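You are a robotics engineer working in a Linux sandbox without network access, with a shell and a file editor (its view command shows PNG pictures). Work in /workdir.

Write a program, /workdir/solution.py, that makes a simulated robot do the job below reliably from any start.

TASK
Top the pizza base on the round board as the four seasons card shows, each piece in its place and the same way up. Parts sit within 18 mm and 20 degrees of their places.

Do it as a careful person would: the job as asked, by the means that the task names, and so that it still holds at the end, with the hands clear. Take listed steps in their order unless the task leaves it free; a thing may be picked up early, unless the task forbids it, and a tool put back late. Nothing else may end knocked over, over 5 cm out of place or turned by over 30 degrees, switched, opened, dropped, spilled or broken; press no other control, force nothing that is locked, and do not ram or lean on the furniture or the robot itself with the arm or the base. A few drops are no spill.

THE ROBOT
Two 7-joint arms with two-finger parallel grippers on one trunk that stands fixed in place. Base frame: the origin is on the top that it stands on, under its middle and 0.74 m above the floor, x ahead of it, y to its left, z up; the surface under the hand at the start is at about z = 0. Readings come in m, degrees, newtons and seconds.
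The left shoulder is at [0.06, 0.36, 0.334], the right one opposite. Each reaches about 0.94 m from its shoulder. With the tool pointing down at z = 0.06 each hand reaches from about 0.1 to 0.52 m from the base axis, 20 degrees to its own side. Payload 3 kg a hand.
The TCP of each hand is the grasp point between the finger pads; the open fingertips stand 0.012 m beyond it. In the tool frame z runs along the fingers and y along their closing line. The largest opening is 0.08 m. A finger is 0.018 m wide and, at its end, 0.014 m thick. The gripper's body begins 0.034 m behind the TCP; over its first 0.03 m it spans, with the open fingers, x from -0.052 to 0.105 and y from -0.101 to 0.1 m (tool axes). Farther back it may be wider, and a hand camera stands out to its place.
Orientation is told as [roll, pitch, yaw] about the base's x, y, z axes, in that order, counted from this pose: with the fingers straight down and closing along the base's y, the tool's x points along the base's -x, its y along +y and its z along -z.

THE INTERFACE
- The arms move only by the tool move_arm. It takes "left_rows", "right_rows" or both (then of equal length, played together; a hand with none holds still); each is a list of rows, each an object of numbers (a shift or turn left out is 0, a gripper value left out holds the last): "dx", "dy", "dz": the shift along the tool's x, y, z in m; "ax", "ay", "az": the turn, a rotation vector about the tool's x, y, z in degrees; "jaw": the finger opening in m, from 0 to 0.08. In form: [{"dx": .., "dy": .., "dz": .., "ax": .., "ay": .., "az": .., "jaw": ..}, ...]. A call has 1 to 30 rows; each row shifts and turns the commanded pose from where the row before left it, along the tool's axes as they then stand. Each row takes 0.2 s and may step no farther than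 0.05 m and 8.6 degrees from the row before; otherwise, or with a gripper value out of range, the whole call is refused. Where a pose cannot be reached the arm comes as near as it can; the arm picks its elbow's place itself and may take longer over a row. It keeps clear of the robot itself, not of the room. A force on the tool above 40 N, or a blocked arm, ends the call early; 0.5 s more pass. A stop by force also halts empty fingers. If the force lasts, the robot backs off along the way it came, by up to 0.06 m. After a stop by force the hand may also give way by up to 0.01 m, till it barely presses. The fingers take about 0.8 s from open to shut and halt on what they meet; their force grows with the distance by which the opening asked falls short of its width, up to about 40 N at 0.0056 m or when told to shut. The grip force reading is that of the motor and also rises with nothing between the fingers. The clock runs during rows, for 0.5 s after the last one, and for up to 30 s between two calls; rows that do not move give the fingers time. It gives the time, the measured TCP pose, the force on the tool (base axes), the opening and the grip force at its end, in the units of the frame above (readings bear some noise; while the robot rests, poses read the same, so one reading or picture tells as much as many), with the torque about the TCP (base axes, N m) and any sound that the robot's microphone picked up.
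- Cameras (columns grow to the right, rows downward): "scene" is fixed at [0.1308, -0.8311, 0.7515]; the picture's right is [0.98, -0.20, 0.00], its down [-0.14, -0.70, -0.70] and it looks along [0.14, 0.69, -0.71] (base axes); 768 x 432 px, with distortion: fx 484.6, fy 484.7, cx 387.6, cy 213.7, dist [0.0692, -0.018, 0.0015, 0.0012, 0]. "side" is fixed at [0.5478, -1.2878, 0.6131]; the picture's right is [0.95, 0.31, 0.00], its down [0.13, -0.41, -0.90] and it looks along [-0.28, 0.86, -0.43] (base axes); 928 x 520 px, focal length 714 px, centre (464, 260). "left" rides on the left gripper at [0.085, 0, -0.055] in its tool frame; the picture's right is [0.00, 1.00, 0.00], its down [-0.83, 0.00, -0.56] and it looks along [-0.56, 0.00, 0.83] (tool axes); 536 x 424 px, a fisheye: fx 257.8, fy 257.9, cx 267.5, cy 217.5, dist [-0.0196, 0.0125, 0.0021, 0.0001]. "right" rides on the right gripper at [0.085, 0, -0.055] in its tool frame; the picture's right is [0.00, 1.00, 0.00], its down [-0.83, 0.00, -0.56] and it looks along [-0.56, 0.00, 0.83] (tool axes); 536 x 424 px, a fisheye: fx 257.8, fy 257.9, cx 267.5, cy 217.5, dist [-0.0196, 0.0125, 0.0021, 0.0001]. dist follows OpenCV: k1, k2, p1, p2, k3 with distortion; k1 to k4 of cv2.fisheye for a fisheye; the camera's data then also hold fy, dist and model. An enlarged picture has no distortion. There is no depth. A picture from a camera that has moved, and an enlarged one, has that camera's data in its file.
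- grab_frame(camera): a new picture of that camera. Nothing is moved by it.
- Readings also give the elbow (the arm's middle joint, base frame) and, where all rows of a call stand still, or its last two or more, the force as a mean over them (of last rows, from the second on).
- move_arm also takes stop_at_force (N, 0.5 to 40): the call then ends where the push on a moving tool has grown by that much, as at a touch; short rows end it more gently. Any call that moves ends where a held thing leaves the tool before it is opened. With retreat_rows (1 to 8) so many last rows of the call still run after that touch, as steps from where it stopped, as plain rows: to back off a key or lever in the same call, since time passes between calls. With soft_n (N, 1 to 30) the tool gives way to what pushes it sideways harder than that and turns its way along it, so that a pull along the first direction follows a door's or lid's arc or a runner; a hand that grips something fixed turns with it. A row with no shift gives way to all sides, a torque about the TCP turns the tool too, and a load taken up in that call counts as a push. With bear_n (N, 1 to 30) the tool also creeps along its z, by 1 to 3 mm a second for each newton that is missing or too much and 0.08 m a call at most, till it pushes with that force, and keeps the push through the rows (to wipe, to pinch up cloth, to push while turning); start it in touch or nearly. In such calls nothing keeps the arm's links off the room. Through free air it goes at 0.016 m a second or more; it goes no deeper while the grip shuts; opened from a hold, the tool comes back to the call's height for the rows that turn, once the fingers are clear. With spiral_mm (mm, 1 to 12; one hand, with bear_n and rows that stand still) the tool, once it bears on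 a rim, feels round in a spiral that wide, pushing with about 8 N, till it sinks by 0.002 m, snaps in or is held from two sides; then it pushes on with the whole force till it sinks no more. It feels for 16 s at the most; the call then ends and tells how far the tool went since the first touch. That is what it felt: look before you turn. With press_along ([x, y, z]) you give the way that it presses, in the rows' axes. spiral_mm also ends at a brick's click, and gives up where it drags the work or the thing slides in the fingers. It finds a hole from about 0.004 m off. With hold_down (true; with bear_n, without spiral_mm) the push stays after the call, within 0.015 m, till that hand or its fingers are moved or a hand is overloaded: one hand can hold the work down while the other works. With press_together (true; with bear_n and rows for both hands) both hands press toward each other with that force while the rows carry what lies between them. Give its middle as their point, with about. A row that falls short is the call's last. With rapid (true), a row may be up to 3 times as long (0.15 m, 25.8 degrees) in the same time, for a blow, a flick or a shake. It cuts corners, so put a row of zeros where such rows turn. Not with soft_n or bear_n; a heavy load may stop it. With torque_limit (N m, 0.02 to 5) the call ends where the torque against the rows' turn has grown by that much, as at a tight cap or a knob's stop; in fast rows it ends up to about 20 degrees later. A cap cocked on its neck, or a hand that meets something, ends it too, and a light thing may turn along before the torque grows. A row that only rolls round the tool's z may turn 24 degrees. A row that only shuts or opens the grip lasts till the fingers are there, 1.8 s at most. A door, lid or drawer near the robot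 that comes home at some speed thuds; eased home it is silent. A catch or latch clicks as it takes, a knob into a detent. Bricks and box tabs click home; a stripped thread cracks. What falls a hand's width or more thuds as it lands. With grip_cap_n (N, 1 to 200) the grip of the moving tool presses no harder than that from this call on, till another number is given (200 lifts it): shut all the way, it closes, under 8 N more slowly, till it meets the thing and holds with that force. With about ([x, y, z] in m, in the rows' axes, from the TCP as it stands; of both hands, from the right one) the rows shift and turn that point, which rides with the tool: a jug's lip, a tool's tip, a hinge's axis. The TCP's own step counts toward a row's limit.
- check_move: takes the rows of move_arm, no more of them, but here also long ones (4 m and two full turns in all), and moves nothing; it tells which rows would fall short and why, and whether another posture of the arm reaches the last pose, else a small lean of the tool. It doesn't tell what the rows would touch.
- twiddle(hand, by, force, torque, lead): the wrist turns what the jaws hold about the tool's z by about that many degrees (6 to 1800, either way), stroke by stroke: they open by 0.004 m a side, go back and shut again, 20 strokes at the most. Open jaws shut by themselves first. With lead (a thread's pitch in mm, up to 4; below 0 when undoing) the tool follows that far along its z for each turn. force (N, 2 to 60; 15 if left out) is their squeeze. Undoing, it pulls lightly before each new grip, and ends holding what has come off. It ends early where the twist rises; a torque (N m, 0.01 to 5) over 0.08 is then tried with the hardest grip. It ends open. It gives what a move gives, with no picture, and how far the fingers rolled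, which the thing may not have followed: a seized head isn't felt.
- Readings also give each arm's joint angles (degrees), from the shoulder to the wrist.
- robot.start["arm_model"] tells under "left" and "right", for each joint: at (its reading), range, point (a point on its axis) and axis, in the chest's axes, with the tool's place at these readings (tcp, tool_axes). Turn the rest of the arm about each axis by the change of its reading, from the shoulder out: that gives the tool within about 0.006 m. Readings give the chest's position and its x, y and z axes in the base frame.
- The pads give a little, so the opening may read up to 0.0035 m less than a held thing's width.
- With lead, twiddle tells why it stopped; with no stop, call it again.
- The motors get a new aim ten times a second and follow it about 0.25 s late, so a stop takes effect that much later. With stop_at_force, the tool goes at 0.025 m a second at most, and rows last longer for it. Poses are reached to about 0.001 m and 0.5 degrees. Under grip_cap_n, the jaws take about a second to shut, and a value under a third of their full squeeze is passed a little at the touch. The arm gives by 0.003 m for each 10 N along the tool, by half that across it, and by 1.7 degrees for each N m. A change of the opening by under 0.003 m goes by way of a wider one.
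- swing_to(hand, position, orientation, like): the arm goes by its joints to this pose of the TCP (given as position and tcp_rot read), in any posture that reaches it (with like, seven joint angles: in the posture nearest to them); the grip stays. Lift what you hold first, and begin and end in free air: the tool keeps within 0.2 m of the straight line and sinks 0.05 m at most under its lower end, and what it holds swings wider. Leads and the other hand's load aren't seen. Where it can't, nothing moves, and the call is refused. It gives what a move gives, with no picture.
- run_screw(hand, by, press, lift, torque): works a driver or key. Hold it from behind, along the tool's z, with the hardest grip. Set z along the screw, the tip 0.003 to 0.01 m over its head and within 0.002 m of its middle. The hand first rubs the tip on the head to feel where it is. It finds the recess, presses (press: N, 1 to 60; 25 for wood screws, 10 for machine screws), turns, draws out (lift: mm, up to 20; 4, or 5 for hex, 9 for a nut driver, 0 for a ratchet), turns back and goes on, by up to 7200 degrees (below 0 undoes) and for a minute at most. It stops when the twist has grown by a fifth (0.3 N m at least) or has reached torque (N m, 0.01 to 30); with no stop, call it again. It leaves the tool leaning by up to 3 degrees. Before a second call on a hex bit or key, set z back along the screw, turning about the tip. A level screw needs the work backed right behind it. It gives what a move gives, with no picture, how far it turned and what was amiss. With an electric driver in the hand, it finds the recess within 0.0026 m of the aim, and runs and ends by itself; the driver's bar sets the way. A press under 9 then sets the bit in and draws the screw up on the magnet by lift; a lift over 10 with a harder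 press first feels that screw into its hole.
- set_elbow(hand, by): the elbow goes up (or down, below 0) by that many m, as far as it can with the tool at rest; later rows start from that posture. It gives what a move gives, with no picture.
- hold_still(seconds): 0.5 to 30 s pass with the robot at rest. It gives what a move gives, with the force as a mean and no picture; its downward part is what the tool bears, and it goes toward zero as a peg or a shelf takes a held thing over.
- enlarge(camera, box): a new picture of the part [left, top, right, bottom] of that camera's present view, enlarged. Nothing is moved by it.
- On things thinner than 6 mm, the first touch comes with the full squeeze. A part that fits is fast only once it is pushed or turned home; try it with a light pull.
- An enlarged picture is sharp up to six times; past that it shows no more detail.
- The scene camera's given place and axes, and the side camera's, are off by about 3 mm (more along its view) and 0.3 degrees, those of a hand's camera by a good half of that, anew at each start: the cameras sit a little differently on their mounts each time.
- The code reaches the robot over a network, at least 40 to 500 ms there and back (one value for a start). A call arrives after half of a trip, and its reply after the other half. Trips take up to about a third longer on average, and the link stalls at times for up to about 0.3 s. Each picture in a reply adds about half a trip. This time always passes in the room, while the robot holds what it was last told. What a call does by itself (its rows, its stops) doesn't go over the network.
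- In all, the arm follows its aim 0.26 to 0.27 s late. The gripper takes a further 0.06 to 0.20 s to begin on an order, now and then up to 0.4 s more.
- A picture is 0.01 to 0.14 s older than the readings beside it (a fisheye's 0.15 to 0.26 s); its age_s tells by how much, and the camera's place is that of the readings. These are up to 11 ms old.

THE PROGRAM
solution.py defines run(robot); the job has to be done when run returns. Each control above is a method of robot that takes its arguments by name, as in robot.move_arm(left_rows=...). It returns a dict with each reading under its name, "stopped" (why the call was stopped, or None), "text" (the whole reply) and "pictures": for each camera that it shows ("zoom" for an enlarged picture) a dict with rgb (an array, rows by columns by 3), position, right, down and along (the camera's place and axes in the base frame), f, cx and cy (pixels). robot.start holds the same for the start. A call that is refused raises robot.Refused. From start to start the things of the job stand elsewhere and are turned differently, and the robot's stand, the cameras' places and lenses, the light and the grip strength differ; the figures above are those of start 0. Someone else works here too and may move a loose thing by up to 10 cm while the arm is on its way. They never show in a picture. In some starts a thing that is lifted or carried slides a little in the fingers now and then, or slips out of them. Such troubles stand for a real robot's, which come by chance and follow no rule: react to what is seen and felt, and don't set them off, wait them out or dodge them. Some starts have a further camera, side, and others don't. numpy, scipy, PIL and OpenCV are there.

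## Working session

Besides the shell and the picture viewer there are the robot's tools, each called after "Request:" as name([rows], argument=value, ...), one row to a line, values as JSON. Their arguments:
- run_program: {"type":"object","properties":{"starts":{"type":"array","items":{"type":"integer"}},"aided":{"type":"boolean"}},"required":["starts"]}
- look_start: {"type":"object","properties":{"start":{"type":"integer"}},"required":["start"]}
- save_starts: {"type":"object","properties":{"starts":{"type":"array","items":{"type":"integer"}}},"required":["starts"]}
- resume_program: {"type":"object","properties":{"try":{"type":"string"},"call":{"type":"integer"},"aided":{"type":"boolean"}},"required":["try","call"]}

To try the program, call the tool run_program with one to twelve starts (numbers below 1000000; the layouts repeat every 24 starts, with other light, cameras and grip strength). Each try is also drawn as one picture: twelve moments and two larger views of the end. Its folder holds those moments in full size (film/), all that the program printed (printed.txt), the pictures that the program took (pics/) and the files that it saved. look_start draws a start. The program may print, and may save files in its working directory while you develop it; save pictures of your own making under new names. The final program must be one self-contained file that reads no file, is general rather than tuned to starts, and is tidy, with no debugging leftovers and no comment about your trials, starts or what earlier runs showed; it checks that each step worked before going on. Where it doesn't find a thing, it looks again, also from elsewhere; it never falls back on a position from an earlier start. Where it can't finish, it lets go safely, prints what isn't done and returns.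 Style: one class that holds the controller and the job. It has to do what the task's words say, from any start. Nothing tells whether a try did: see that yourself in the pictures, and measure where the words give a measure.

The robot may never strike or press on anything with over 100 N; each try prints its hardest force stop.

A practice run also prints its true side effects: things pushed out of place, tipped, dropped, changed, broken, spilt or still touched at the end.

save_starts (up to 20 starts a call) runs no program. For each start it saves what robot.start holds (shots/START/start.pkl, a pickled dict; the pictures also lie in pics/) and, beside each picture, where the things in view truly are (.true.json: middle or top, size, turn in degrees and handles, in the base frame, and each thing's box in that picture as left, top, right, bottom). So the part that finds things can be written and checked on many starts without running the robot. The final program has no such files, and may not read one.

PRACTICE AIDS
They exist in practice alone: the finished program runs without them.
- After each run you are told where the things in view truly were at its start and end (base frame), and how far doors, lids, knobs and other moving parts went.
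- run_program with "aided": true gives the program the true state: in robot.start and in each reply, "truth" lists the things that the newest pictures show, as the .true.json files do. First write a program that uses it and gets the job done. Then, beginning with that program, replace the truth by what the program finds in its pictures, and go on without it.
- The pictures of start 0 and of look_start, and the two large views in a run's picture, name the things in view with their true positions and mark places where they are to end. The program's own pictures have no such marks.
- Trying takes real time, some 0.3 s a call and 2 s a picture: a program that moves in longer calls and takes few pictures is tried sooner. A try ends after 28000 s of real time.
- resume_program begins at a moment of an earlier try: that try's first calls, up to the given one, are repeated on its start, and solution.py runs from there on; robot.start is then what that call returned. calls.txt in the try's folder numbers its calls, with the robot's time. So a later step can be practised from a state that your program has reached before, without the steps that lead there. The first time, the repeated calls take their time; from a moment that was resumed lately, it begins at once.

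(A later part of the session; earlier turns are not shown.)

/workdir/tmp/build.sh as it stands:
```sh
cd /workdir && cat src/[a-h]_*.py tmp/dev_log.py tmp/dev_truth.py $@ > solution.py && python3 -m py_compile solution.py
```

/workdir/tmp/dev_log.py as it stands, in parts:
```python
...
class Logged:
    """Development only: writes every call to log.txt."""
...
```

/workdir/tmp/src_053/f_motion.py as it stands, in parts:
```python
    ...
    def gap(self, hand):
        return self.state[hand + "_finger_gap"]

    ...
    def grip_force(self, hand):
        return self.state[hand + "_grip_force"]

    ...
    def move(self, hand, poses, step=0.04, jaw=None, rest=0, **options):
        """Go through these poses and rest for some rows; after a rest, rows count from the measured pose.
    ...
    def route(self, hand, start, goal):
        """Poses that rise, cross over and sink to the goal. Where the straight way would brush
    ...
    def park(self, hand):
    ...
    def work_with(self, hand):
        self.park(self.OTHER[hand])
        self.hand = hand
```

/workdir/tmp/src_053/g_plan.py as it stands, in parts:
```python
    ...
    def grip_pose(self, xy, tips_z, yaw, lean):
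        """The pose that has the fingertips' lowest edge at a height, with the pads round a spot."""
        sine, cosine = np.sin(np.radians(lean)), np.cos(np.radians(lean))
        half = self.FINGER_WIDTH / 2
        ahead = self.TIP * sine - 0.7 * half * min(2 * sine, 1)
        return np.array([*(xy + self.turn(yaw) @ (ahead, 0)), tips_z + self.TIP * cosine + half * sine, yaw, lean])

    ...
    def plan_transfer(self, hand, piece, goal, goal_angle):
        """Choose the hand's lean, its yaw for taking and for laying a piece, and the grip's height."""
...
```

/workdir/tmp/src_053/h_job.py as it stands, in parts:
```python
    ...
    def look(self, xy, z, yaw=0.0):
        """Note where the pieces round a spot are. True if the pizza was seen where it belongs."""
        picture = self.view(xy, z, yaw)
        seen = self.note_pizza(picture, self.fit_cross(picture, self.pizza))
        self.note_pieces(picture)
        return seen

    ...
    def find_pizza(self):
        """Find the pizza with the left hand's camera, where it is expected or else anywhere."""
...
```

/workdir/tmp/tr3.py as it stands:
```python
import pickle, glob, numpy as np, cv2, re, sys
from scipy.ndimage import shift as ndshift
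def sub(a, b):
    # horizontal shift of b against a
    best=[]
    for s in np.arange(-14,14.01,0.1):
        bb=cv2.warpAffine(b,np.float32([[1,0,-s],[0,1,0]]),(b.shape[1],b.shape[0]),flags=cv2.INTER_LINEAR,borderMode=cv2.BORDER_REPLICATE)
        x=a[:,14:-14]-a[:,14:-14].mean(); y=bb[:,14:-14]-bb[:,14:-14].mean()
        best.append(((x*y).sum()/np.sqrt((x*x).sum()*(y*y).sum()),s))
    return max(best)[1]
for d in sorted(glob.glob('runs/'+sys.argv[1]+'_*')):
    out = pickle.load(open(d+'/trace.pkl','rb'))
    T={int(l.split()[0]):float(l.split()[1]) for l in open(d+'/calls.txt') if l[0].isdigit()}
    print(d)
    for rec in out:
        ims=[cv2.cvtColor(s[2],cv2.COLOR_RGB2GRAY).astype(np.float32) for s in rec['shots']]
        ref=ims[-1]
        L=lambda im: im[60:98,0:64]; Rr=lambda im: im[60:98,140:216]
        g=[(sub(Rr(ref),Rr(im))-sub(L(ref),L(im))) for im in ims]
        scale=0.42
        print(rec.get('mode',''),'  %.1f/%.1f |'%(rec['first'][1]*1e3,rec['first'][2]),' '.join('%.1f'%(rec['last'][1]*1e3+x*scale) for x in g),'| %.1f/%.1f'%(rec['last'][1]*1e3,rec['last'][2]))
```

```bash
cd /workdir && python3 tmp/tr3.py 057
```

```text
runs/057_start219
(0.035, 200)   34.8/1.2 | 34.8 34.8 34.8 34.8 34.8 34.8 34.8 34.8 34.8 34.8 34.8 34.8 34.8 34.8 34.8 34.8 34.8 34.8 | 34.8/0.5
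(0.034, 200)   34.6/0.9 | 34.4 34.4 34.4 34.4 34.4 34.4 34.4 34.4 34.4 34.4 34.4 34.4 34.4 34.4 34.4 34.4 34.4 34.4 | 34.4/0.6
(0.033, 200)   32.2/8.9 | 33.3 32.2 31.5 31.0 40.1 44.8 44.8 44.8 44.8 35.0 33.5 33.1 33.0 33.0 33.0 33.0 33.0 33.0 | 33.0/1.2
(0.033, 200)   33.6/2.0 | 33.2 33.1 33.1 33.1 33.1 33.1 33.1 33.1 33.1 33.1 33.1 33.1 33.1 33.1 33.1 33.1 33.1 33.1 | 33.1/1.2
(0.032, 200)   32.3/2.8 | 32.3 32.2 32.2 32.2 32.2 32.2 32.2 32.2 32.2 32.2 32.2 32.2 32.2 32.2 32.2 32.2 32.2 32.2 | 32.2/2.3
(0.035, 1)   36.5/0.8 | 36.1 36.1 36.1 36.1 36.1 36.0 34.6 33.8 35.2 35.2 35.4 35.4 35.4 35.4 35.4 35.4 35.4 35.4 | 35.4/0.9
(0.034, 1)   35.9/0.6 | 35.9 35.9 35.9 35.9 35.9 35.9 35.9 35.9 35.9 35.9 35.9 35.9 35.9 35.9 35.9 35.9 35.9 35.9 | 35.9/0.7
(0.033, 1)   34.1/3.5 | 35.0 34.2 34.0 33.8 33.7 33.7 33.7 33.7 33.7 33.7 33.7 33.7 33.7 33.7 33.7 33.7 33.7 33.7 | 33.7/1.8
(0.033, 4)   33.6/2.2 | 33.6 33.6 33.6 33.6 33.6 33.6 33.6 33.6 33.6 33.6 33.6 33.6 33.6 33.6 33.6 33.6 33.6 33.6 | 33.6/2.0
(0.032, 4)   34.5/2.7 | 29.7 29.1 29.1 29.0 28.2 27.0 26.3 27.1 27.2 27.4 26.2 23.6 40.6 40.6 37.5 38.5 31.5 30.9 | 30.9/32.9
runs/057_start223
(0.035, 200)   35.7/4.7 | 38.3 35.8 35.4 35.2 35.0 35.0 35.0 35.0 35.0 35.0 35.0 35.0 35.0 35.0 35.0 35.0 35.0 35.0 | 35.0/1.1
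(0.034, 200)   34.0/1.8 | 34.0 34.0 34.0 34.0 34.0 34.0 34.0 34.0 34.0 34.0 34.0 34.0 34.0 34.0 34.0 34.0 34.0 34.0 | 34.0/1.7
(0.033, 200)   32.8/0.1 | 32.6 32.6 32.6 32.6 32.6 32.8 32.7 32.7 32.7 32.7 32.7 32.7 32.7 32.7 32.7 32.7 32.7 32.7 | 32.7/0.5
(0.033, 200)   32.9/0.0 | 32.9 32.9 32.9 32.9 32.9 32.9 32.9 32.9 32.9 32.9 32.9 32.9 32.9 32.9 32.9 32.9 32.9 32.9 | 32.9/0.4
(0.032, 200)   35.1/0.0 | 33.9 35.3 35.3 34.6 33.0 32.6 32.4 32.3 32.3 32.3 32.3 32.3 32.3 32.3 32.3 32.3 32.3 32.3 | 32.3/1.0
(0.035, 1)   33.6/5.6 | 35.4 33.8 33.2 32.9 32.8 32.7 33.1 38.1 38.1 35.4 35.1 35.1 35.1 35.1 35.1 35.1 35.1 35.1 | 35.1/0.8
(0.034, 1)   35.8/11.2 | 36.3 35.6 34.3 33.4 32.9 32.7 32.6 32.6 36.9 36.9 34.9 34.2 34.0 34.0 34.0 34.0 34.0 34.0 | 34.0/1.3
(0.033, 1)   35.3/0.6 | 35.6 35.6 35.6 34.9 33.1 34.2 32.5 31.6 33.0 33.1 33.4 33.4 33.4 33.4 33.4 33.4 33.4 33.4 | 33.4/1.6
(0.033, 4)   33.9/9.0 | 34.4 34.0 32.9 31.4 27.8 26.5 30.1 32.9 32.9 32.9 32.9 33.0 33.0 33.0 33.0 33.0 33.0 33.0 | 33.0/0.4
(0.032, 4)   30.7/26.4 | 32.1 30.6 27.1 25.2 24.4 31.7 31.8 31.8 31.8 31.9 31.8 31.9 31.9 31.9 31.9 31.9 31.9 31.9 | 31.9/0.4
runs/057_start302
(0.035, 200)   35.0/0.3 | 35.0 35.0 35.0 35.0 35.0 35.0 35.0 35.0 35.0 35.0 35.0 35.0 35.0 35.0 35.0 35.0 35.0 35.0 | 35.0/0.5
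(0.034, 200)   37.0/0.1 | 32.9 32.9 37.1 37.1 37.1 37.1 35.1 34.9 34.6 33.6 32.7 32.4 36.7 36.7 34.5 34.1 33.9 33.9 | 33.9/1.4
(0.033, 200)   35.4/0.0 | 35.6 35.7 35.7 35.7 35.7 35.6 34.1 34.0 33.3 33.3 33.1 33.0 33.0 33.0 33.0 33.0 33.0 33.0 | 33.0/1.1
(0.033, 200)   35.6/0.6 | 31.8 31.7 36.0 36.0 34.5 33.9 33.7 33.5 33.4 33.3 33.2 33.2 33.2 33.2 33.2 33.2 33.2 33.2 | 33.2/1.1
(0.032, 200)   31.5/0.1 | 31.5 31.5 31.5 31.5 31.5 31.4 31.5 31.5 31.6 31.7 31.8 31.8 31.8 31.8 31.7 31.8 31.8 31.8 | 31.8/0.6
(0.035, 1)   35.2/1.3 | 34.9 34.8 34.7 34.6 34.6 34.6 34.6 34.6 34.6 34.6 34.6 34.6 34.6 34.6 34.6 34.6 34.6 34.6 | 34.6/0.7
(0.034, 1)   34.4/8.1 | 36.7 36.1 35.1 34.6 33.9 32.7 29.5 28.4 27.7 27.8 33.7 33.7 33.9 33.9 33.9 33.9 33.9 33.9 | 33.9/1.1
(0.033, 1)   36.0/0.4 | 32.3 32.3 36.2 36.3 34.2 33.6 33.5 33.3 33.3 33.1 33.1 33.1 33.1 33.1 33.1 33.1 33.1 33.1 | 33.1/0.6
(0.033, 4)   32.3/1.3 | 32.3 32.3 32.3 32.3 32.3 32.3 32.3 32.3 32.3 32.3 32.3 32.3 32.3 32.3 32.3 32.3 32.3 32.3 | 32.3/0.7
(0.032, 4)   32.6/1.2 | 32.2 32.1 32.0 31.3 30.5 30.0 29.6 29.1 37.0 43.5 43.5 43.1 40.5 37.1 34.2 33.3 32.2 31.7 | 31.7/1.4
```

```bash
cd /workdir && cat > tmp/probe_p.py <<'EOF'

class Probe(Dev):
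    USE_TRUTH = True
    def rd(self, hand): return '%.1f/%.1f%s' % (self.gap(hand) * 1000, self.grip_force(hand), '!' if self.state['stopped'] else '')
    def fixed(self, hand, out, ask, cap=200):
        self.move(hand, [], jaw=ask, grip_cap_n=cap); out.append(self.rd(hand))
        for k in range(5):
            self.move(hand, [], rest=2); out.append(self.rd(hand))
            if abs(self.gap(hand) - ask) < 0.0005 and self.grip_force(hand) < 2.5: break
    def adaptive(self, hand, out, want, first=0.0365, step=0.0007):
        ask = first
        while ask > 0.031:
            out.append('[%.1f]' % (ask * 1e3))
            self.fixed(hand, out, ask)
            if self.grip_force(hand) >= want: break
            ask -= step
    def close(self, mode, hand, out):
        if mode[0] == 'Q': self.fixed(hand, out, float(mode[1:]) / 1e3)
        elif mode[0] == 'P': self.adaptive(hand, out, float(mode[1:]))
    def run(self):
        self.find_pizza(); self.look(self.pizza.xy, 0.2)
        for hand in self.SIDES: self.trays[hand] = Record(xy=self.pizza.xy + (0, 0.26 * self.SIDES[hand]), angle=0)
        def slices():
            T = self.robot.last.get('truth'); T = T['things'] if isinstance(T, dict) else T
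            return [t for t in T if 'mozz' in t['name']]
        self.pieces = []
        for hand in self.SIDES:
            self.work_with(hand); self.look(self.pizza.xy + (-0.07, 0.26 * self.SIDES[hand]), 0.2)
        pieces = sorted((p for p in self.pieces if p.kind == 'mozzarella'), key=lambda p: -p.xy[1])
        f = open('closures.txt', 'w')
        for n, piece in enumerate(pieces):
            hand = 'left' if piece.xy[1] > self.pizza.xy[1] else 'right'
            self.work_with(hand); piece.floor = self.TRAY_Z
            mode = ORDER[n % len(ORDER)]
            plan = self.plan_transfer(hand, piece, piece.xy, 0)
            lows = []; slips = 0
            for i in range(CYCLES):
                pose = lambda z: self.grip_pose(piece.xy, z, plan.take_yaw, plan.lean)
                self.move(hand, self.route(hand, self.pose(hand), pose(0.035)) if i == 0 else [pose(0.035)], jaw=0.051, grip_cap_n=200, rest=2)
                if i % 4 == 0 or lost:
                    self.robot.grab_frame(camera=hand)
                    t = min(slices(), key=lambda t: np.linalg.norm(t['centre'][:2] - piece.xy), default=None)
                    if t is None or t['tilt'] > 20 and t['tilt'] < 160 or np.linalg.norm(t['centre'][:2] - piece.xy) > 0.025: f.write('gone\n'); break
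                    piece.xy = np.array(t['centre'][:2]); self.move(hand, [pose(0.035)])
                self.move(hand, [pose(plan.take_z + 0.0003)], step=0.005, stop_at_force=3)
                out = []
                self.close(mode, hand, out)
                self.move(hand, [pose(0.055), pose(0.055) + (0.08, 0, 0, 0, 0), pose(0.055)], step=0.025, rest=2); out.append('^' + self.rd(hand)); low = self.gap(hand)
                self.move(hand, [pose(0.03)], step=0.025, rest=2); out.append(self.rd(hand))
                self.robot.grab_frame(camera=hand)
                t = min(slices(), key=lambda t: np.linalg.norm(t['centre'][:2] - piece.xy), default=None)
                lost = t is None or t['centre'][2] < 0.025; slips += lost
                if t: out.append('z%d t%d d%d' % (t['centre'][2] * 1000, t['tilt'], (t['yaw'] - plan.take_yaw) % 180))
                if not lost: lows.append(min(low, self.gap(hand)))
                self.move(hand, [pose(0.03 if lost else plan.take_z + 0.001)], step=0.005, stop_at_force=3)
                self.move(hand, [], jaw=0.044)
                f.write('%d %s %s %d %s%s\n' % (n, mode, hand, plan.lean, ' '.join(out), ' LOST' * int(lost))); f.flush()
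            print(n, mode, hand, (piece.xy * 1000).round(), 'n', len(lows), 'slips', slips, 'lowest', (np.sort(lows)[:3] * 1000).round(1))
            self.move(hand, [pose(0.04)])
        self.park(self.hand)
ORDER, CYCLES = ['Q35', 'P1.1', 'Q34.3', 'P1.1'], 12
def run(robot):
    Probe(Logged(robot)).run()
EOF
sh tmp/build.sh tmp/probe_p.py
```

```text
(no output)
```

Request:
run_program(starts=[302,219,223,311], aided=true)

```text
start 302: the program ran to its end; ended at 1147 s after 925 calls; force stops 0; side effects: seasons mozzarella0 broken; seasons mozzarella2 broken; picture: runs/058_start302/film.png
truly, at the start (base frame, m): mozzarella slice middle [0.24, -0.459, 0.015], turned -98.0 degrees; sausage slice middle [0.306, -0.468, 0.014], turned -61.0 degrees; sausage slice middle [0.371, -0.476, 0.014], turned -24.0 degrees; sausage slice middle [0.436, -0.485, 0.014], turned 13.0 degrees; mozzarella slice middle [0.215, 0.104, 0.015], turned -35.0 degrees; black olive middle [0.281, 0.098, 0.017], turned 2.0 degrees; black olive middle [0.346, 0.092, 0.017], turned 39.0 degrees; black olive middle [0.412, 0.086, 0.017], turned 76.0 degrees; mozzarella slice middle [0.206, 0.041, 0.015], turned 25.0 degrees; mushroom cap middle [0.272, 0.035, 0.016], turned 62.0 degrees; mushroom cap middle [0.338, 0.029, 0.016], turned 99.0 degrees; mushroom cap middle [0.403, 0.023, 0.016], turned 136.0 degrees; mozzarella slice middle [0.252, -0.396, 0.015], turned 82.0 degrees; tomato half middle [0.317, -0.405, 0.016], turned 119.0 degrees; tomato half middle [0.383, -0.413, 0.016], turned 156.0 degrees; tomato half middle [0.448, -0.422, 0.016], turned -167.0 degrees
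truly, at the end (base frame, m): mozzarella slice middle [0.242, -0.458, 0.015], turned -111.0 degrees; sausage slice middle [0.306, -0.468, 0.014], turned -61.0 degrees; sausage slice middle [0.371, -0.477, 0.014], turned -24.0 degrees; sausage slice middle [0.436, -0.485, 0.014], turned 13.0 degrees; mozzarella slice middle [0.215, 0.104, 0.022], turned -33.0 degrees; black olive middle [0.235, 0.12, 0.017], turned 5.0 degrees; black olive middle [0.346, 0.092, 0.017], turned 39.0 degrees; black olive middle [0.412, 0.086, 0.017], turned 76.0 degrees; mozzarella slice middle [0.201, 0.042, 0.015], turned 32.0 degrees; mushroom cap middle [0.272, 0.035, 0.016], turned 62.0 degrees; mushroom cap middle [0.338, 0.029, 0.016], turned 99.0 degrees; mushroom cap middle [0.403, 0.023, 0.016], turned 136.0 degrees; mozzarella slice middle [0.253, -0.397, 0.015], turned 77.0 degrees; tomato half middle [0.317, -0.405, 0.016], turned 119.0 degrees; tomato half middle [0.383, -0.414, 0.016], turned 156.0 degrees; tomato half middle [0.448, -0.422, 0.016], turned -167.0 degrees
0 Q35 left [215. 104.] n 1 slips 1 lowest [35.]
1 P1.1 left [203.  41.] n 10 slips 2 lowest [31.1 31.7 31.7]
2 Q34.3 right [ 250. -396.] n 12 slips 0 lowest [34.  34.2 34.2]
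3 P1.1 right [ 242. -458.] n 11 slips 1 lowest [31.4 31.5 31.6]

start 219: the program ran to its end; ended at 1108 s after 868 calls; force stops 0; side effects: seasons mozzarella0 broken; seasons mozzarella2 broken; picture: runs/058_start219/film.png
truly, at the start (base frame, m): mozzarella slice middle [0.24, -0.484, 0.015], turned -82.0 degrees; sausage slice middle [0.306, -0.475, 0.014], turned -45.0 degrees; sausage slice middle [0.371, -0.466, 0.014], turned -8.0 degrees; sausage slice middle [0.437, -0.457, 0.014], turned 29.0 degrees; mozzarella slice middle [0.277, 0.115, 0.015], turned -35.0 degrees; black olive middle [0.343, 0.109, 0.017], turned 2.0 degrees; black olive middle [0.409, 0.104, 0.017], turned 39.0 degrees; black olive middle [0.474, 0.098, 0.017], turned 76.0 degrees; mozzarella slice middle [0.269, 0.052, 0.015], turned 25.0 degrees; mushroom cap middle [0.334, 0.046, 0.016], turned 62.0 degrees; mushroom cap middle [0.4, 0.04, 0.016], turned 99.0 degrees; mushroom cap middle [0.466, 0.035, 0.016], turned 136.0 degrees; mozzarella slice middle [0.235, -0.42, 0.015], turned 98.0 degrees; tomato half middle [0.3, -0.411, 0.016], turned 135.0 degrees; tomato half middle [0.365, -0.402, 0.016], turned 172.0 degrees; tomato half middle [0.431, -0.393, 0.016], turned -151.0 degrees
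truly, at the end (base frame, m): mozzarella slice middle [0.298, -0.483, 0.027], turned -78.0 degrees; sausage slice middle [0.306, -0.475, 0.014], turned -45.0 degrees; sausage slice middle [0.371, -0.466, 0.014], turned -8.0 degrees; sausage slice middle [0.437, -0.457, 0.014], turned 29.0 degrees; mozzarella slice middle [0.271, 0.114, 0.015], turned -36.0 degrees; black olive middle [0.343, 0.109, 0.017], turned 2.0 degrees; black olive middle [0.409, 0.104, 0.017], turned 39.0 degrees; black olive middle [0.474, 0.098, 0.017], turned 76.0 degrees; mozzarella slice middle [0.274, 0.05, 0.015], turned 24.0 degrees; mushroom cap middle [0.334, 0.046, 0.016], turned 62.0 degrees; mushroom cap middle [0.4, 0.04, 0.016], turned 99.0 degrees; mushroom cap middle [0.466, 0.035, 0.016], turned 136.0 degrees; mozzarella slice middle [0.236, -0.421, 0.015], turned 92.0 degrees; tomato half middle [0.3, -0.411, 0.016], turned 135.0 degrees; tomato half middle [0.365, -0.402, 0.016], turned 172.0 degrees; tomato half middle [0.431, -0.393, 0.016], turned -151.0 degrees
0 Q35 left [271. 114.] n 8 slips 4 lowest [35.1 35.1 35.2]
1 P1.1 left [271.  52.] n 12 slips 0 lowest [31.3 31.4 31.5]
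2 Q34.3 right [ 236. -422.] n 8 slips 4 lowest [34.  34.1 34.2]
3 P1.1 right [ 241. -484.] n 8 slips 0 lowest [31.1 31.4 31.6]

start 223: the program ran to its end; ended at 1362 s after 1080 calls; force stops 0; side effects: seasons mozzarella0 broken; seasons mozzarella2 broken; picture: runs/058_start223/film.png
truly, at the start (base frame, m): mozzarella slice middle [0.263, -0.48, 0.015], turned -91.0 degrees; sausage slice middle [0.329, -0.481, 0.014], turned -54.0 degrees; sausage slice middle [0.395, -0.482, 0.014], turned -17.0 degrees; sausage slice middle [0.461, -0.484, 0.014], turned 20.0 degrees; mozzarella slice middle [0.243, 0.086, 0.015], turned -28.0 degrees; black olive middle [0.309, 0.088, 0.017], turned 9.0 degrees; black olive middle [0.375, 0.09, 0.017], turned 46.0 degrees; black olive middle [0.441, 0.092, 0.017], turned 83.0 degrees; mozzarella slice middle [0.242, 0.022, 0.015], turned 32.0 degrees; mushroom cap middle [0.308, 0.024, 0.016], turned 69.0 degrees; mushroom cap middle [0.374, 0.026, 0.016], turned 106.0 degrees; mushroom cap middle [0.44, 0.028, 0.016], turned 143.0 degrees; mozzarella slice middle [0.267, -0.416, 0.015], turned 89.0 degrees; tomato half middle [0.333, -0.417, 0.016], turned 126.0 degrees; tomato half middle [0.399, -0.419, 0.016], turned 163.0 degrees; tomato half middle [0.465, -0.42, 0.016], turned -160.0 degrees
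truly, at the end (base frame, m): mozzarella slice middle [0.267, -0.481, 0.015], turned -100.0 degrees; sausage slice middle [0.329, -0.481, 0.014], turned -54.0 degrees; sausage slice middle [0.395, -0.482, 0.014], turned -17.0 degrees; sausage slice middle [0.461, -0.484, 0.014], turned 20.0 degrees; mozzarella slice middle [0.249, 0.085, 0.015], turned -36.0 degrees; black olive middle [0.309, 0.088, 0.017], turned 9.0 degrees; black olive middle [0.375, 0.09, 0.017], turned 46.0 degrees; black olive middle [0.441, 0.092, 0.017], turned 83.0 degrees; mozzarella slice middle [0.24, 0.024, 0.015], turned 36.0 degrees; mushroom cap middle [0.308, 0.024, 0.016], turned 69.0 degrees; mushroom cap middle [0.374, 0.026, 0.016], turned 106.0 degrees; mushroom cap middle [0.44, 0.028, 0.016], turned 143.0 degrees; mozzarella slice middle [0.263, -0.418, 0.015], turned 96.0 degrees; tomato half middle [0.333, -0.417, 0.016], turned 126.0 degrees; tomato half middle [0.399, -0.419, 0.016], turned 163.0 degrees; tomato half middle [0.465, -0.42, 0.016], turned -160.0 degrees
0 Q35 left [249.  85.] n 7 slips 5 lowest [35.  35.  35.1]
1 P1.1 left [240.  24.] n 4 slips 8 lowest [31.4 31.6 31.8]
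2 Q34.3 right [ 270. -419.] n 12 slips 0 lowest [34.  34.2 34.2]
3 P1.1 right [ 265. -481.] n 11 slips 1 lowest [31.4 31.5 31.7]

start 311: the program ran to its end; ended at 1466 s after 1033 calls; force stops 0; side effects: seasons mozzarella0 broken; seasons mozzarella2 broken; seasons mozzarella3 broken; picture: runs/058_start311/film.png
truly, at the start (base frame, m): mozzarella slice middle [0.262, -0.47, 0.015], turned -87.0 degrees; sausage slice middle [0.328, -0.467, 0.014], turned -50.0 degrees; sausage slice middle [0.394, -0.463, 0.014], turned -13.0 degrees; sausage slice middle [0.46, -0.46, 0.014], turned 24.0 degrees; mozzarella slice middle [0.192, 0.087, 0.015], turned -24.0 degrees; black olive middle [0.258, 0.094, 0.017], turned 13.0 degrees; black olive middle [0.324, 0.101, 0.017], turned 50.0 degrees; black olive middle [0.389, 0.107, 0.017], turned 87.0 degrees; mozzarella slice middle [0.196, 0.023, 0.015], turned 36.0 degrees; mushroom cap middle [0.262, 0.03, 0.016], turned 73.0 degrees; mushroom cap middle [0.327, 0.037, 0.016], turned 110.0 degrees; mushroom cap middle [0.393, 0.043, 0.016], turned 147.0 degrees; mozzarella slice middle [0.262, -0.406, 0.015], turned 93.0 degrees; tomato half middle [0.328, -0.403, 0.016], turned 130.0 degrees; tomato half middle [0.393, -0.399, 0.016], turned 167.0 degrees; tomato half middle [0.459, -0.396, 0.016], turned -156.0 degrees
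truly, at the end (base frame, m): mozzarella slice middle [0.255, -0.471, 0.015], turned -74.0 degrees; sausage slice middle [0.328, -0.467, 0.014], turned -50.0 degrees; sausage slice middle [0.394, -0.463, 0.014], turned -13.0 degrees; sausage slice middle [0.46, -0.46, 0.014], turned 24.0 degrees; mozzarella slice middle [0.192, 0.089, 0.015], turned -20.0 degrees; black olive middle [0.258, 0.094, 0.017], turned 13.0 degrees; black olive middle [0.324, 0.101, 0.017], turned 50.0 degrees; black olive middle [0.389, 0.107, 0.017], turned 87.0 degrees; mozzarella slice middle [0.203, 0.024, 0.015], turned 40.0 degrees; mushroom cap middle [0.262, 0.03, 0.016], turned 73.0 degrees; mushroom cap middle [0.327, 0.037, 0.016], turned 110.0 degrees; mushroom cap middle [0.393, 0.043, 0.016], turned 147.0 degrees; mozzarella slice middle [0.258, -0.407, 0.015], turned 97.0 degrees; tomato half middle [0.328, -0.403, 0.016], turned 130.0 degrees; tomato half middle [0.393, -0.399, 0.016], turned 167.0 degrees; tomato half middle [0.459, -0.396, 0.016], turned -156.0 degrees
0 Q35 left [192.  88.] n 6 slips 6 lowest [34.7 35.  35. ]
1 P1.1 left [202.  23.] n 6 slips 6 lowest [31.1 31.6 31.6]
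2 Q34.3 right [ 258. -407.] n 8 slips 4 lowest [34.1 34.3 34.6]
3 P1.1 right [ 255. -471.] n 12 slips 0 lowest [31.2 31.4 31.4]
```

```bash
cd /workdir && tail -n 5 runs/058*/printed.txt; head -48 runs/058_start223/closures.txt | cut -c1-190
```

```text
==> runs/058_start219/printed.txt <==
0 Q35 left [271. 114.] n 8 slips 4 lowest [35.1 35.1 35.2]
1 P1.1 left [271.  52.] n 12 slips 0 lowest [31.3 31.4 31.5]
2 Q34.3 right [ 236. -422.] n 8 slips 4 lowest [34.  34.1 34.2]
3 P1.1 right [ 241. -484.] n 8 slips 0 lowest [31.1 31.4 31.6]

==> runs/058_start223/printed.txt <==
0 Q35 left [249.  85.] n 7 slips 5 lowest [35.  35.  35.1]
1 P1.1 left [240.  24.] n 4 slips 8 lowest [31.4 31.6 31.8]
2 Q34.3 right [ 270. -419.] n 12 slips 0 lowest [34.  34.2 34.2]
3 P1.1 right [ 265. -481.] n 11 slips 1 lowest [31.4 31.5 31.7]

==> runs/058_start302/printed.txt <==
0 Q35 left [215. 104.] n 1 slips 1 lowest [35.]
1 P1.1 left [203.  41.] n 10 slips 2 lowest [31.1 31.7 31.7]
2 Q34.3 right [ 250. -396.] n 12 slips 0 lowest [34.  34.2 34.2]
3 P1.1 right [ 242. -458.] n 11 slips 1 lowest [31.4 31.5 31.6]

==> runs/058_start311/printed.txt <==
0 Q35 left [192.  88.] n 6 slips 6 lowest [34.7 35.  35. ]
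1 P1.1 left [202.  23.] n 6 slips 6 lowest [31.1 31.6 31.6]
2 Q34.3 right [ 258. -407.] n 8 slips 4 lowest [34.1 34.3 34.6]
3 P1.1 right [ 255. -471.] n 12 slips 0 lowest [31.2 31.4 31.4]
0 Q35 left 0 38.3/0.0! 35.0/1.0! ^35.0/1.3 35.0/0.8 z36 t0 d152
0 Q35 left 0 35.0/0.7 35.0/0.4! ^35.0/0.3 35.0/1.2 z35 t0 d151
0 Q35 left 0 38.1/0.1! 35.2/0.6 ^35.2/0.4 35.2/0.9 z34 t1 d150
0 Q35 left 0 35.8/1.3 33.2/1.7! 35.7/1.7 33.4/1.9! 35.2/0.7 ^35.2/0.2 35.2/0.3 z35 t0 d148
0 Q35 left 0 35.1/0.5 35.1/1.0 ^35.1/0.6 35.1/0.2 z34 t0 d148
0 Q35 left 0 33.3/1.3 35.2/0.6 ^35.2/0.2 35.2/0.3 z34 t0 d149
0 Q35 left 0 35.3/0.4 35.3/0.9 ^35.3/0.5 35.3/1.1 z33 t0 d148
0 Q35 left 0 35.3/0.1 35.3/0.0 ^35.3/0.0 35.3/0.0 z15 t0 d144 LOST
0 Q35 left 0 35.3/0.0 35.3/0.1 ^35.3/0.1 35.3/0.2 z15 t0 d144 LOST
0 Q35 left 0 35.6/0.1 35.6/0.0 35.6/0.1 35.6/0.0 35.6/0.0 35.6/0.0 ^35.6/0.0 35.6/0.1 z15 t0 d144 LOST
0 Q35 left 0 35.3/0.1 35.3/0.0 ^35.3/0.2 35.3/0.1 z15 t0 d144 LOST
0 Q35 left 0 35.3/0.1 35.3/0.0 ^35.3/0.0 35.3/0.1 z15 t0 d144 LOST
1 P1.1 left 0 [36.5] 36.3/0.7 36.3/0.1 [35.8] 35.9/0.6 35.9/0.9 [35.1] 35.1/0.5 35.0/0.1 [34.4] 34.3/0.9 34.3/1.0 [33.7] 33.4/0.5 33.4/0.3 [33.0] 33.4/0.3 33.4/0.7 [32.3] 30.9/2.2 31.7/4.8 3
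1 P1.1 left 0 [36.5] 36.9/0.0 36.9/0.0 [35.8] 35.6/0.1 35.6/0.0 [35.1] 35.6/0.1 35.6/0.0 35.6/0.1 35.6/0.2 35.6/0.0 35.6/0.0 [34.4] 34.7/0.0 34.7/0.0 [33.7] 34.2/0.0 34.2/0.2 34.2/0.0 34.2/0
1 P1.1 left 0 [36.5] 36.1/0.0 36.1/0.0 [35.8] 36.1/0.0 36.1/0.1 [35.1] 35.2/0.1 35.2/0.1 [34.4] 35.2/0.0 35.2/0.0 35.2/0.0 35.2/0.0 35.2/0.0 35.2/0.0 [33.7] 34.4/0.2 34.4/0.1 34.4/0.1 34.4/0
1 P1.1 left 0 [36.5] 36.5/0.2 36.5/0.0 [35.8] 36.5/0.1 36.5/0.0 36.5/0.0 36.5/0.1 36.5/0.0 36.5/0.0 [35.1] 35.3/0.1 35.3/0.1 [34.4] 34.7/0.0 34.7/0.2 [33.7] 34.7/0.1 34.7/0.0 34.7/0.1 34.7/0
1 P1.1 left 0 [36.5] 36.4/0.1 36.4/0.0 [35.8] 36.4/0.0 36.4/0.0 36.4/0.1 36.4/0.1 36.4/0.0 36.4/0.1 [35.1] 35.2/0.1 35.2/0.0 [34.4] 35.2/0.0 35.2/0.1 35.2/0.2 35.2/0.0 35.2/0.0 35.2/0.1 [33.
1 P1.1 left 0 [36.5] 36.3/0.0 36.3/0.0 [35.8] 36.3/0.2 36.3/0.0 36.3/0.1 36.3/0.1 36.3/0.2 36.3/0.1 [35.1] 35.3/0.0 35.3/0.0 [34.4] 35.3/0.1 35.3/0.0 35.3/0.0 35.3/0.1 35.3/0.0 35.3/0.1 [33.
1 P1.1 left 0 [36.5] 36.0/0.1 36.0/0.0 36.0/0.1 36.0/0.1 36.0/0.0 36.0/0.1 [35.8] 36.0/0.1 36.0/0.1 [35.1] 35.1/0.0 35.1/0.0 [34.4] 35.1/0.1 35.1/0.1 35.1/0.0 35.1/0.0 35.1/0.0 35.1/0.0 [33.
1 P1.1 left 0 [36.5] 36.7/0.1 36.7/0.1 [35.8] 36.7/0.1 36.7/0.0 36.7/0.0 36.7/0.1 36.7/0.1 36.7/0.0 [35.1] 34.6/0.0 34.6/0.1 34.6/0.0 34.6/0.0 34.6/0.2 34.6/0.0 [34.4] 34.6/0.1 34.6/0.1 [33.
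1 P1.1 left 0 [36.5] 37.1/0.0 37.1/0.1 37.1/0.1 37.1/0.0 37.1/0.0 37.1/0.1 [35.8] 35.5/0.0 35.5/0.1 [35.1] 35.5/0.0 35.5/0.0 [34.4] 34.6/0.1 34.6/0.1 [33.7] 33.7/0.1 33.7/0.0 [33.0] 33.7/0.1
1 P1.1 left 0 [36.5] 36.6/0.1 36.6/0.0 [35.8] 35.6/0.1 35.6/0.1 [35.1] 35.6/0.2 35.6/0.0 35.6/0.1 35.6/0.0 35.6/0.0 35.6/0.1 [34.4] 34.2/0.1 34.2/0.1 [33.7] 34.2/0.1 34.2/0.0 34.2/0.0 34.2/0
1 P1.1 left 0 [36.5] 36.7/0.1 36.7/0.0 [35.8] 36.7/0.0 36.7/0.1 36.7/0.1 36.7/0.0 36.7/0.0 36.7/0.0 [35.1] 35.5/0.0 35.5/0.0 [34.4] 35.5/0.0 35.5/0.0 35.5/0.0 35.5/0.1 35.5/0.0 35.5/0.1 [33.
1 P1.1 left 0 [36.5] 36.4/0.2 36.4/0.1 [35.8] 36.4/0.1 36.4/0.0 36.4/0.1 36.4/0.0 36.4/0.1 36.4/0.0 [35.1] 35.7/0.1 35.7/0.1 35.7/0.1 35.7/0.0 35.7/0.0 35.7/0.2 [34.4] 35.0/0.0 35.0/0.1 35.0
2 Q34.3 right 24 34.5/1.3! 34.5/1.8 ^34.5/1.3 34.5/1.5 z36 t1 d102
2 Q34.3 right 24 37.4/0.0! 33.6/4.5 34.2/1.1 ^34.2/1.9 34.2/1.3 z34 t1 d103
2 Q34.3 right 24 34.7/1.2 34.7/0.7! ^34.7/1.2 34.7/1.5 z33 t0 d104
2 Q34.3 right 24 33.5/1.9! 32.6/2.0 33.0/2.6 34.1/1.0 ^34.3/0.9 34.3/1.3 z35 t1 d105
2 Q34.3 right 24 34.3/1.6! 34.3/1.2 ^34.3/2.0 34.3/1.1 z34 t0 d105
2 Q34.3 right 24 36.3/2.0! 34.4/0.9 ^34.4/0.5 34.4/1.5 z34 t0 d107
2 Q34.3 right 24 37.2/0.1! 34.2/0.9 ^34.2/0.7 34.2/0.9 z35 t0 d108
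2 Q34.3 right 24 33.3/2.0! 34.3/0.9 ^34.3/1.5 34.3/1.3 z32 t0 d108
2 Q34.3 right 24 36.3/3.6! 33.0/1.4 34.2/1.2 ^34.2/0.5 34.2/1.1 z34 t0 d108
2 Q34.3 right 24 34.6/1.0! 34.6/1.0 ^34.6/1.1 34.6/0.9 z34 t0 d108
2 Q34.3 right 24 35.1/1.7 33.3/2.0! 34.3/1.5 ^34.5/0.1 34.7/0.9 z30 t0 d108
2 Q34.3 right 24 33.1/2.1 39.1/3.5 34.5/1.8 ^34.0/1.2 34.0/1.0 z35 t0 d108
3 P1.1 right 24 [36.5] 36.2/0.4 36.2/0.6 [35.8] 35.6/0.6 35.5/0.7 [35.1] 35.0/0.7 35.0/0.5 [34.4] 35.0/1.2 35.0/1.4 35.0/1.0 35.0/0.8 35.0/0.8 35.0/1.0 [33.7] 35.8/3.1! 33.8/5.8 36.7/0.9 32.
3 P1.1 right 24 [36.5] 36.6/0.0 36.6/0.0 [35.8] 35.7/0.2 35.7/0.2 [35.1] 35.7/0.4 35.7/0.7 35.7/0.1 35.7/0.2 35.7/0.2 35.7/0.1 [34.4] 34.3/0.5 34.4/0.9 [33.7] 33.6/1.0 33.6/0.8 [33.0] 32.0/1
3 P1.1 right 24 [36.5] 36.8/0.1 36.8/0.1 [35.8] 36.2/0.0 36.2/0.1 [35.1] 35.4/0.5 35.4/0.4 [34.4] 34.4/0.1 34.4/0.6 [33.7] 34.0/0.6 34.0/0.0 [33.0] 32.6/1.1 32.6/0.6 [32.3] 32.6/0.8 32.6/1.2
3 P1.1 right 24 [36.5] 37.1/0.0 37.1/0.1 37.1/0.0 37.1/0.0 37.1/0.1 37.1/0.0 [35.8] 36.1/0.1 36.1/0.1 [35.1] 35.1/0.1 35.1/0.1 [34.4] 35.1/0.0 35.1/0.1 35.1/0.0 35.1/0.1 35.1/0.0 35.1/0.1 [3
3 P1.1 right 24 [36.5] 37.1/0.1 37.1/0.1 37.1/0.0 37.1/0.0 37.1/0.1 37.1/0.1 [35.8] 35.8/0.0 35.8/0.1 [35.1] 35.8/0.0 35.8/0.1 35.8/0.0 35.8/0.0 35.8/0.1 35.8/0.2 [34.4] 34.9/0.2 34.9/0.1 34
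3 P1.1 right 24 [36.5] 36.8/0.1 36.8/0.1 [35.8] 36.8/0.1 36.8/0.0 36.8/0.1 36.8/0.0 36.8/0.0 36.8/0.0 [35.1] 35.7/0.0 35.7/0.0 35.7/0.0 35.7/0.0 35.7/0.0 35.7/0.1 [34.4] 34.6/0.1 34.6/0.0 [3
3 P1.1 right 24 [36.5] 35.8/0.0 35.8/0.0 35.8/0.0 35.8/0.2 35.8/0.0 35.8/0.0 [35.8] 35.8/0.1 35.8/0.1 [35.1] 35.3/0.0 35.3/0.1 [34.4] 35.3/0.0 35.3/0.0 35.3/0.1 35.3/0.1 35.3/0.1 35.3/0.0 [3
3 P1.1 right 24 [36.5] 36.4/0.0 36.4/0.0 [35.8] 36.4/0.1 36.4/0.0 36.4/0.1 36.4/0.0 36.4/0.1 36.4/0.0 [35.1] 35.4/0.1 35.4/0.1 [34.4] 34.1/0.0 34.1/0.0 [33.7] 34.1/0.0 34.1/0.0 [33.0] 33.3/0
3 P1.1 right 24 [36.5] 36.4/0.0 36.4/0.1 [35.8] 36.4/0.1 36.4/0.0 36.4/0.1 36.4/0.0 36.4/0.1 36.4/0.2 [35.1] 35.3/0.1 35.3/0.1 [34.4] 35.3/0.0 35.3/0.1 35.3/0.0 35.3/0.0 35.3/0.1 35.3/0.0 [3
3 P1.1 right 24 [36.5] 36.9/0.1 36.9/0.0 [35.8] 35.7/0.0 35.7/0.0 [35.1] 35.7/0.0 35.7/0.1 35.7/0.1 35.7/0.1 35.7/0.1 35.7/0.0 [34.4] 34.8/0.0 34.8/0.1 [33.7] 33.6/0.1 33.6/0.0 [33.0] 33.6/0
3 P1.1 right 24 [36.5] 36.3/0.0 36.3/0.1 [35.8] 36.3/0.1 36.3/0.0 36.3/0.1 36.3/0.0 36.3/0.0 36.3/0.0 [35.1] 35.5/0.1 35.5/0.0 [34.4] 34.5/0.0 34.5/0.1 [33.7] 33.5/0.1 33.5/0.0 [33.0] 33.5/0
3 P1.1 right 24 [36.5] 36.5/0.2 36.5/0.1 [35.8] 36.5/0.0 36.5/0.1 36.5/0.1 36.5/0.1 36.5/0.1 36.5/0.0 [35.1] 35.4/0.1 35.4/0.0 [34.4] 34.2/0.1 34.2/0.0 [33.7] 34.2/0.1 34.2/0.0 34.2/0.1 34.2
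```

```bash
cd /workdir && cat > tmp/probe_phase.py <<'EOF'

class Probe(Dev):
    USE_TRUTH = True
    def rd(self, hand): return (self.state['t'], self.gap(hand) * 1000, self.grip_force(hand))
    def run(self):
        self.find_pizza(); self.look(self.pizza.xy, 0.2)
        for hand in self.SIDES: self.trays[hand] = Record(xy=self.pizza.xy + (0, 0.26 * self.SIDES[hand]), angle=0)
        def slices():
            T = self.robot.last.get('truth'); T = T['things'] if isinstance(T, dict) else T
            return [t for t in T if 'mozz' in t['name']]
        self.pieces = []
        for hand in self.SIDES:
            self.work_with(hand); self.look(self.pizza.xy + (-0.07, 0.26 * self.SIDES[hand]), 0.2)
        pieces = sorted((p for p in self.pieces if p.kind == 'mozzarella'), key=lambda p: -p.xy[1])
        rng = np.random.default_rng(int(abs(self.robot.start['pictures']['scene']['position'][0]) * 1e6))
        out = []
        for n, piece in enumerate(pieces):
            hand = 'left' if piece.xy[1] > self.pizza.xy[1] else 'right'
            self.work_with(hand); piece.floor = self.TRAY_Z
            plan = self.plan_transfer(hand, piece, piece.xy, 0)
            pose = lambda z: self.grip_pose(piece.xy, z, plan.take_yaw, plan.lean)
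            self.move(hand, self.route(hand, self.pose(hand), pose(0.035)), jaw=0.051, grip_cap_n=200, rest=2)
            self.robot.grab_frame(camera=hand)
            t = min(slices(), key=lambda t: np.linalg.norm(t['centre'][:2] - piece.xy), default=None)
            if t is None or np.linalg.norm(t['centre'][:2] - piece.xy) > 0.025: continue
            piece.xy = np.array(t['centre'][:2]); self.move(hand, [pose(0.035)])
            self.move(hand, [pose(plan.take_z + 0.0005)], step=0.005, stop_at_force=3)
            for i in range(14):
                ask = rng.uniform(0.0395, 0.0455)
                self.move(hand, [], jaw=ask, rest=1); r = [self.rd(hand)]
                self.move(hand, [], jaw=0.0, grip_cap_n=1); r.append(self.rd(hand))
                self.move(hand, [], rest=9); r.append(self.rd(hand))
                out.append(dict(n=n, i=i, hand=hand, lean=plan.lean, d=(t['yaw'] - plan.take_yaw) % 180, ask=ask * 1000, r=r))
                pickle.dump(out, open('phase.pkl', 'wb'))
                if self.gap(hand) < 0.0312: break
            self.move(hand, [], jaw=0.046); self.move(hand, [pose(0.04)])
        self.park(self.hand)
def run(robot):
    Probe(Logged(robot)).run()
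EOF
sh tmp/build.sh tmp/probe_phase.py; python3 tmp/mstat.py '04[3-5]*' | tail -15
```

```text
left 0 0 picks 52 closures 130 slips 8
    0.0/0.1 31.2/2.3 31.6/3.6 31.7/2.5 31.7/2.9 31.8/1.3 31.9/3.4 32.1/2.7 32.1/3.2 32.2/3.2 32.3/1.9 32.3/2.2 32.3/2.4 32.3/2.6 32.4/2.1 32.5/2.9 32.6/2.4 32.7/2.9 32.8/3.1 32.9/2.3 33.0/2.3 33.1/1.7 33.2/1.8 33.5/0.6 33.5/1.5 33.5/1.7 33.6/1.1 33.6/1.5 33.7/1.2 33.8/1.6 33.8/2.0 33.9/0.9 33.9/1.0 34.0/0.9 34.5/0.9 34.5/0.9 34.5/1.0 34.6/0.8 34.6/0.9 34.7/0.7 34.8/0.0 34.9/0.3 34.9/0.5 34.9/1.0
left 6 18 picks 12 closures 32 slips 1
    31.1/3.1 31.6/3.3 32.0/3.2 32.5/2.5 32.6/2.1 32.6/2.1 33.0/1.2 33.1/2.0 33.4/1.5 33.5/1.1 33.8/1.9
right 0 0 picks 4 closures 9 slips 0
    32.6/1.4 33.3/1.1 34.7/0.7 35.8/0.7
right 6 18 picks 14 closures 30 slips 1
    30.5/3.6 32.5/1.9 32.5/2.0 32.5/3.6 32.7/1.4 32.9/2.1 33.5/1.6 33.7/2.3 34.2/1.5 34.3/1.4 34.4/0.6 34.8/0.7 34.8/1.1
right 24 40 picks 49 closures 118 slips 8
    27.5/1.6 31.2/2.7 31.8/3.1 32.0/2.7 32.0/3.5 32.4/3.1 32.4/3.5 32.5/2.8 32.6/2.7 32.8/2.6 32.8/2.7 32.8/2.9 33.0/1.9 33.1/2.3 33.1/2.8 33.3/1.8 33.3/2.0 33.6/0.7 33.7/1.1 33.7/1.2 33.7/1.4 33.7/1.8 33.9/1.4 33.9/1.8 33.9/2.4 34.0/1.7 34.1/0.9 34.1/1.8 34.2/0.8 34.2/1.8 34.3/1.0 34.6/2.0 34.7/1.1 34.8/1.0 34.9/0.7 34.9/0.9 34.9/0.9 35.3/0.4 35.3/0.9 35.4/1.3 36.2/0.5

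36.3/0.6>36.2 | 36.0/0.7>42.9,0.0 SLIP | 36.0/0.5>43.1,0.0 SLIP | 35.8/1.6>35.8 | 35.4/1.6>35.4 | 35.4/1.6>35.4 | 35.3/1.8>35.3 | 35.3/0.5>24.5 SLIP | 35.3/1.6>35.3 | 35.3/1.2>43.4,0.0 SLIP | 35.2/1.6>34.2 | 35.1/1.8>27.5,29.2 | 35.1/2.3>34.7 | 34.9/1.3>34.9 | 34.9/1.4>34.8 | 34.9/1.0>24.4 SLIP | 34.9/1.4>34.9 | 34.9/1.2>34.9 | 34.9/1.0>34.8 | 34.9/1.1>34.9 | 34.9/1.3>34.9 | 34.9/1.3>42.8,0.0 SLIP | 34.8/1.3>34.8 | 34.8/1.8>34.5 | 34.8/1.2>34.8 | 34.7/1.0>34.7 | 34.7/1.0>34.7 | 34.6/1.4>34.6 | 34.6/1.3>34.7 | 34.6/2.2>34.6 | 34.6/1.1>34.6 | 34.5/1.2>34.5 | 34.5/1.0>34.5,26.6,0.0 | 34.4/1.1>34.4 | 34.3/1.1>34.2 | 34.3/2.5>33.9 | 34.3/1.3>34.3 | 34.2/1.7>34.2 | 34.2/1.7>34.3 | 34.2/1.1>34.0 | 34.1/2.3>33.5 | 34.0/2.1>33.6 | 34.0/1.5>34.0 | 33.9/1.0>33.9 | 33.9/1.0>33.9 | 33.9/1.2>43.1,0.0 SLIP | 33.8/1.8>33.8 | 33.8/2.0>43.1,0.2 SLIP | 33.7/1.0>33.7 | 33.7/1.9>33.7 | 33.6/1.5>33.6 | 33.6/2.2>33.7 | 33.5/1.7>33.3 | 33.5/1.4>33.5 | 33.5/1.2>33.5 | 33.4/1.2>33.4,43.3,0.2 SLIP | 33.4/1.9>33.4 | 32.8/1.5>33.2 | 32.7/1.2>32.7 | 32.0/2.1>32.4,42.8,0.0 SLIP | 31.9/1.3>31.8 | 36.0/4.9>23.1 SLIP | 35.9/6.5>32.8 | 35.7/6.1>34.0 | 35.7/6.5>42.6,0.0 SLIP | 35.6/8.3>33.7 | 35.5/5.5>32.8 | 35.2/6.1>32.9 | 35.2/7.2>42.7,0.8 SLIP | 35.0/6.7>33.0 | 34.9/6.3>33.7 | 34.9/5.3>34.2 | 34.8/6.2>33.8 | 34.8/9.4>43.2,0.0 SLIP | 34.7/5.5>34.1 | 34.7/9.0>33.1 | 34.6/6.5>32.4 | 34.6/4.9>33.8 | 34.6/5.2>33.3 | 34.6/8.8>32.6 | 34.5/7.9>32.6 | 34.4/3.7>33.9 | 34.3/6.1>33.1 | 34.3/6.3>33.5 | 34.2/7.4>32.5 | 34.2/3.4>31.7 | 34.2/6.4>33.0 | 34.1/7.7>32.3 | 34.1/4.4>33.5 | 34.1/6.2>32.9 | 34.1/4.9>42.3,0.0 SLIP | 34.0/4.1>33.7 | 33.9/9.3>32.3 | 33.9/4.4>33.3 | 33.9/6.6>31.6 | 33.9/5.8>33.8 | 33.9/6.7>31.7 | 33.9/8.9>31.8 | 33.8/6.0>32.5 | 33.7/4.4>33.1 | 33.7/6.6>32.3 | 33.6/4.7>43.0,0.1 SLIP | 33.5/8.1>32.2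 | 33.5/5.7>32.8 | 33.4/5.2>32.5 | 33.3/4.2>43.3,0.8 SLIP | 33.2/4.8>32.6 | 33.2/4.0>32.6 | 33.2/12.6>32.0 | 33.2/7.1>32.0 | 33.2/3.5>33.0 | 33.1/10.5>32.8 | 33.1/3.6>33.1 | 33.0/7.1>32.0 | 33.0/6.7>32.2,43.0,0.3 SLIP | 33.0/5.0>32.1 | 32.9/3.8>32.4 | 32.8/11.5>32.6 | 32.8/4.0>32.3 | 32.7/13.3>32.7 | 32.7/4.3>32.5 | 32.7/4.5>32.2 | 32.7/4.4>32.5 | 32.6/6.6>31.2 | 32.5/3.9>30.5 | 32.4/3.2>32.5 | 32.2/7.4>31.1 | 32.2/9.2>31.6 | 32.2/9.1>32.8 | 32.1/5.3>31.2 | 32.0/6.5>31.9
```

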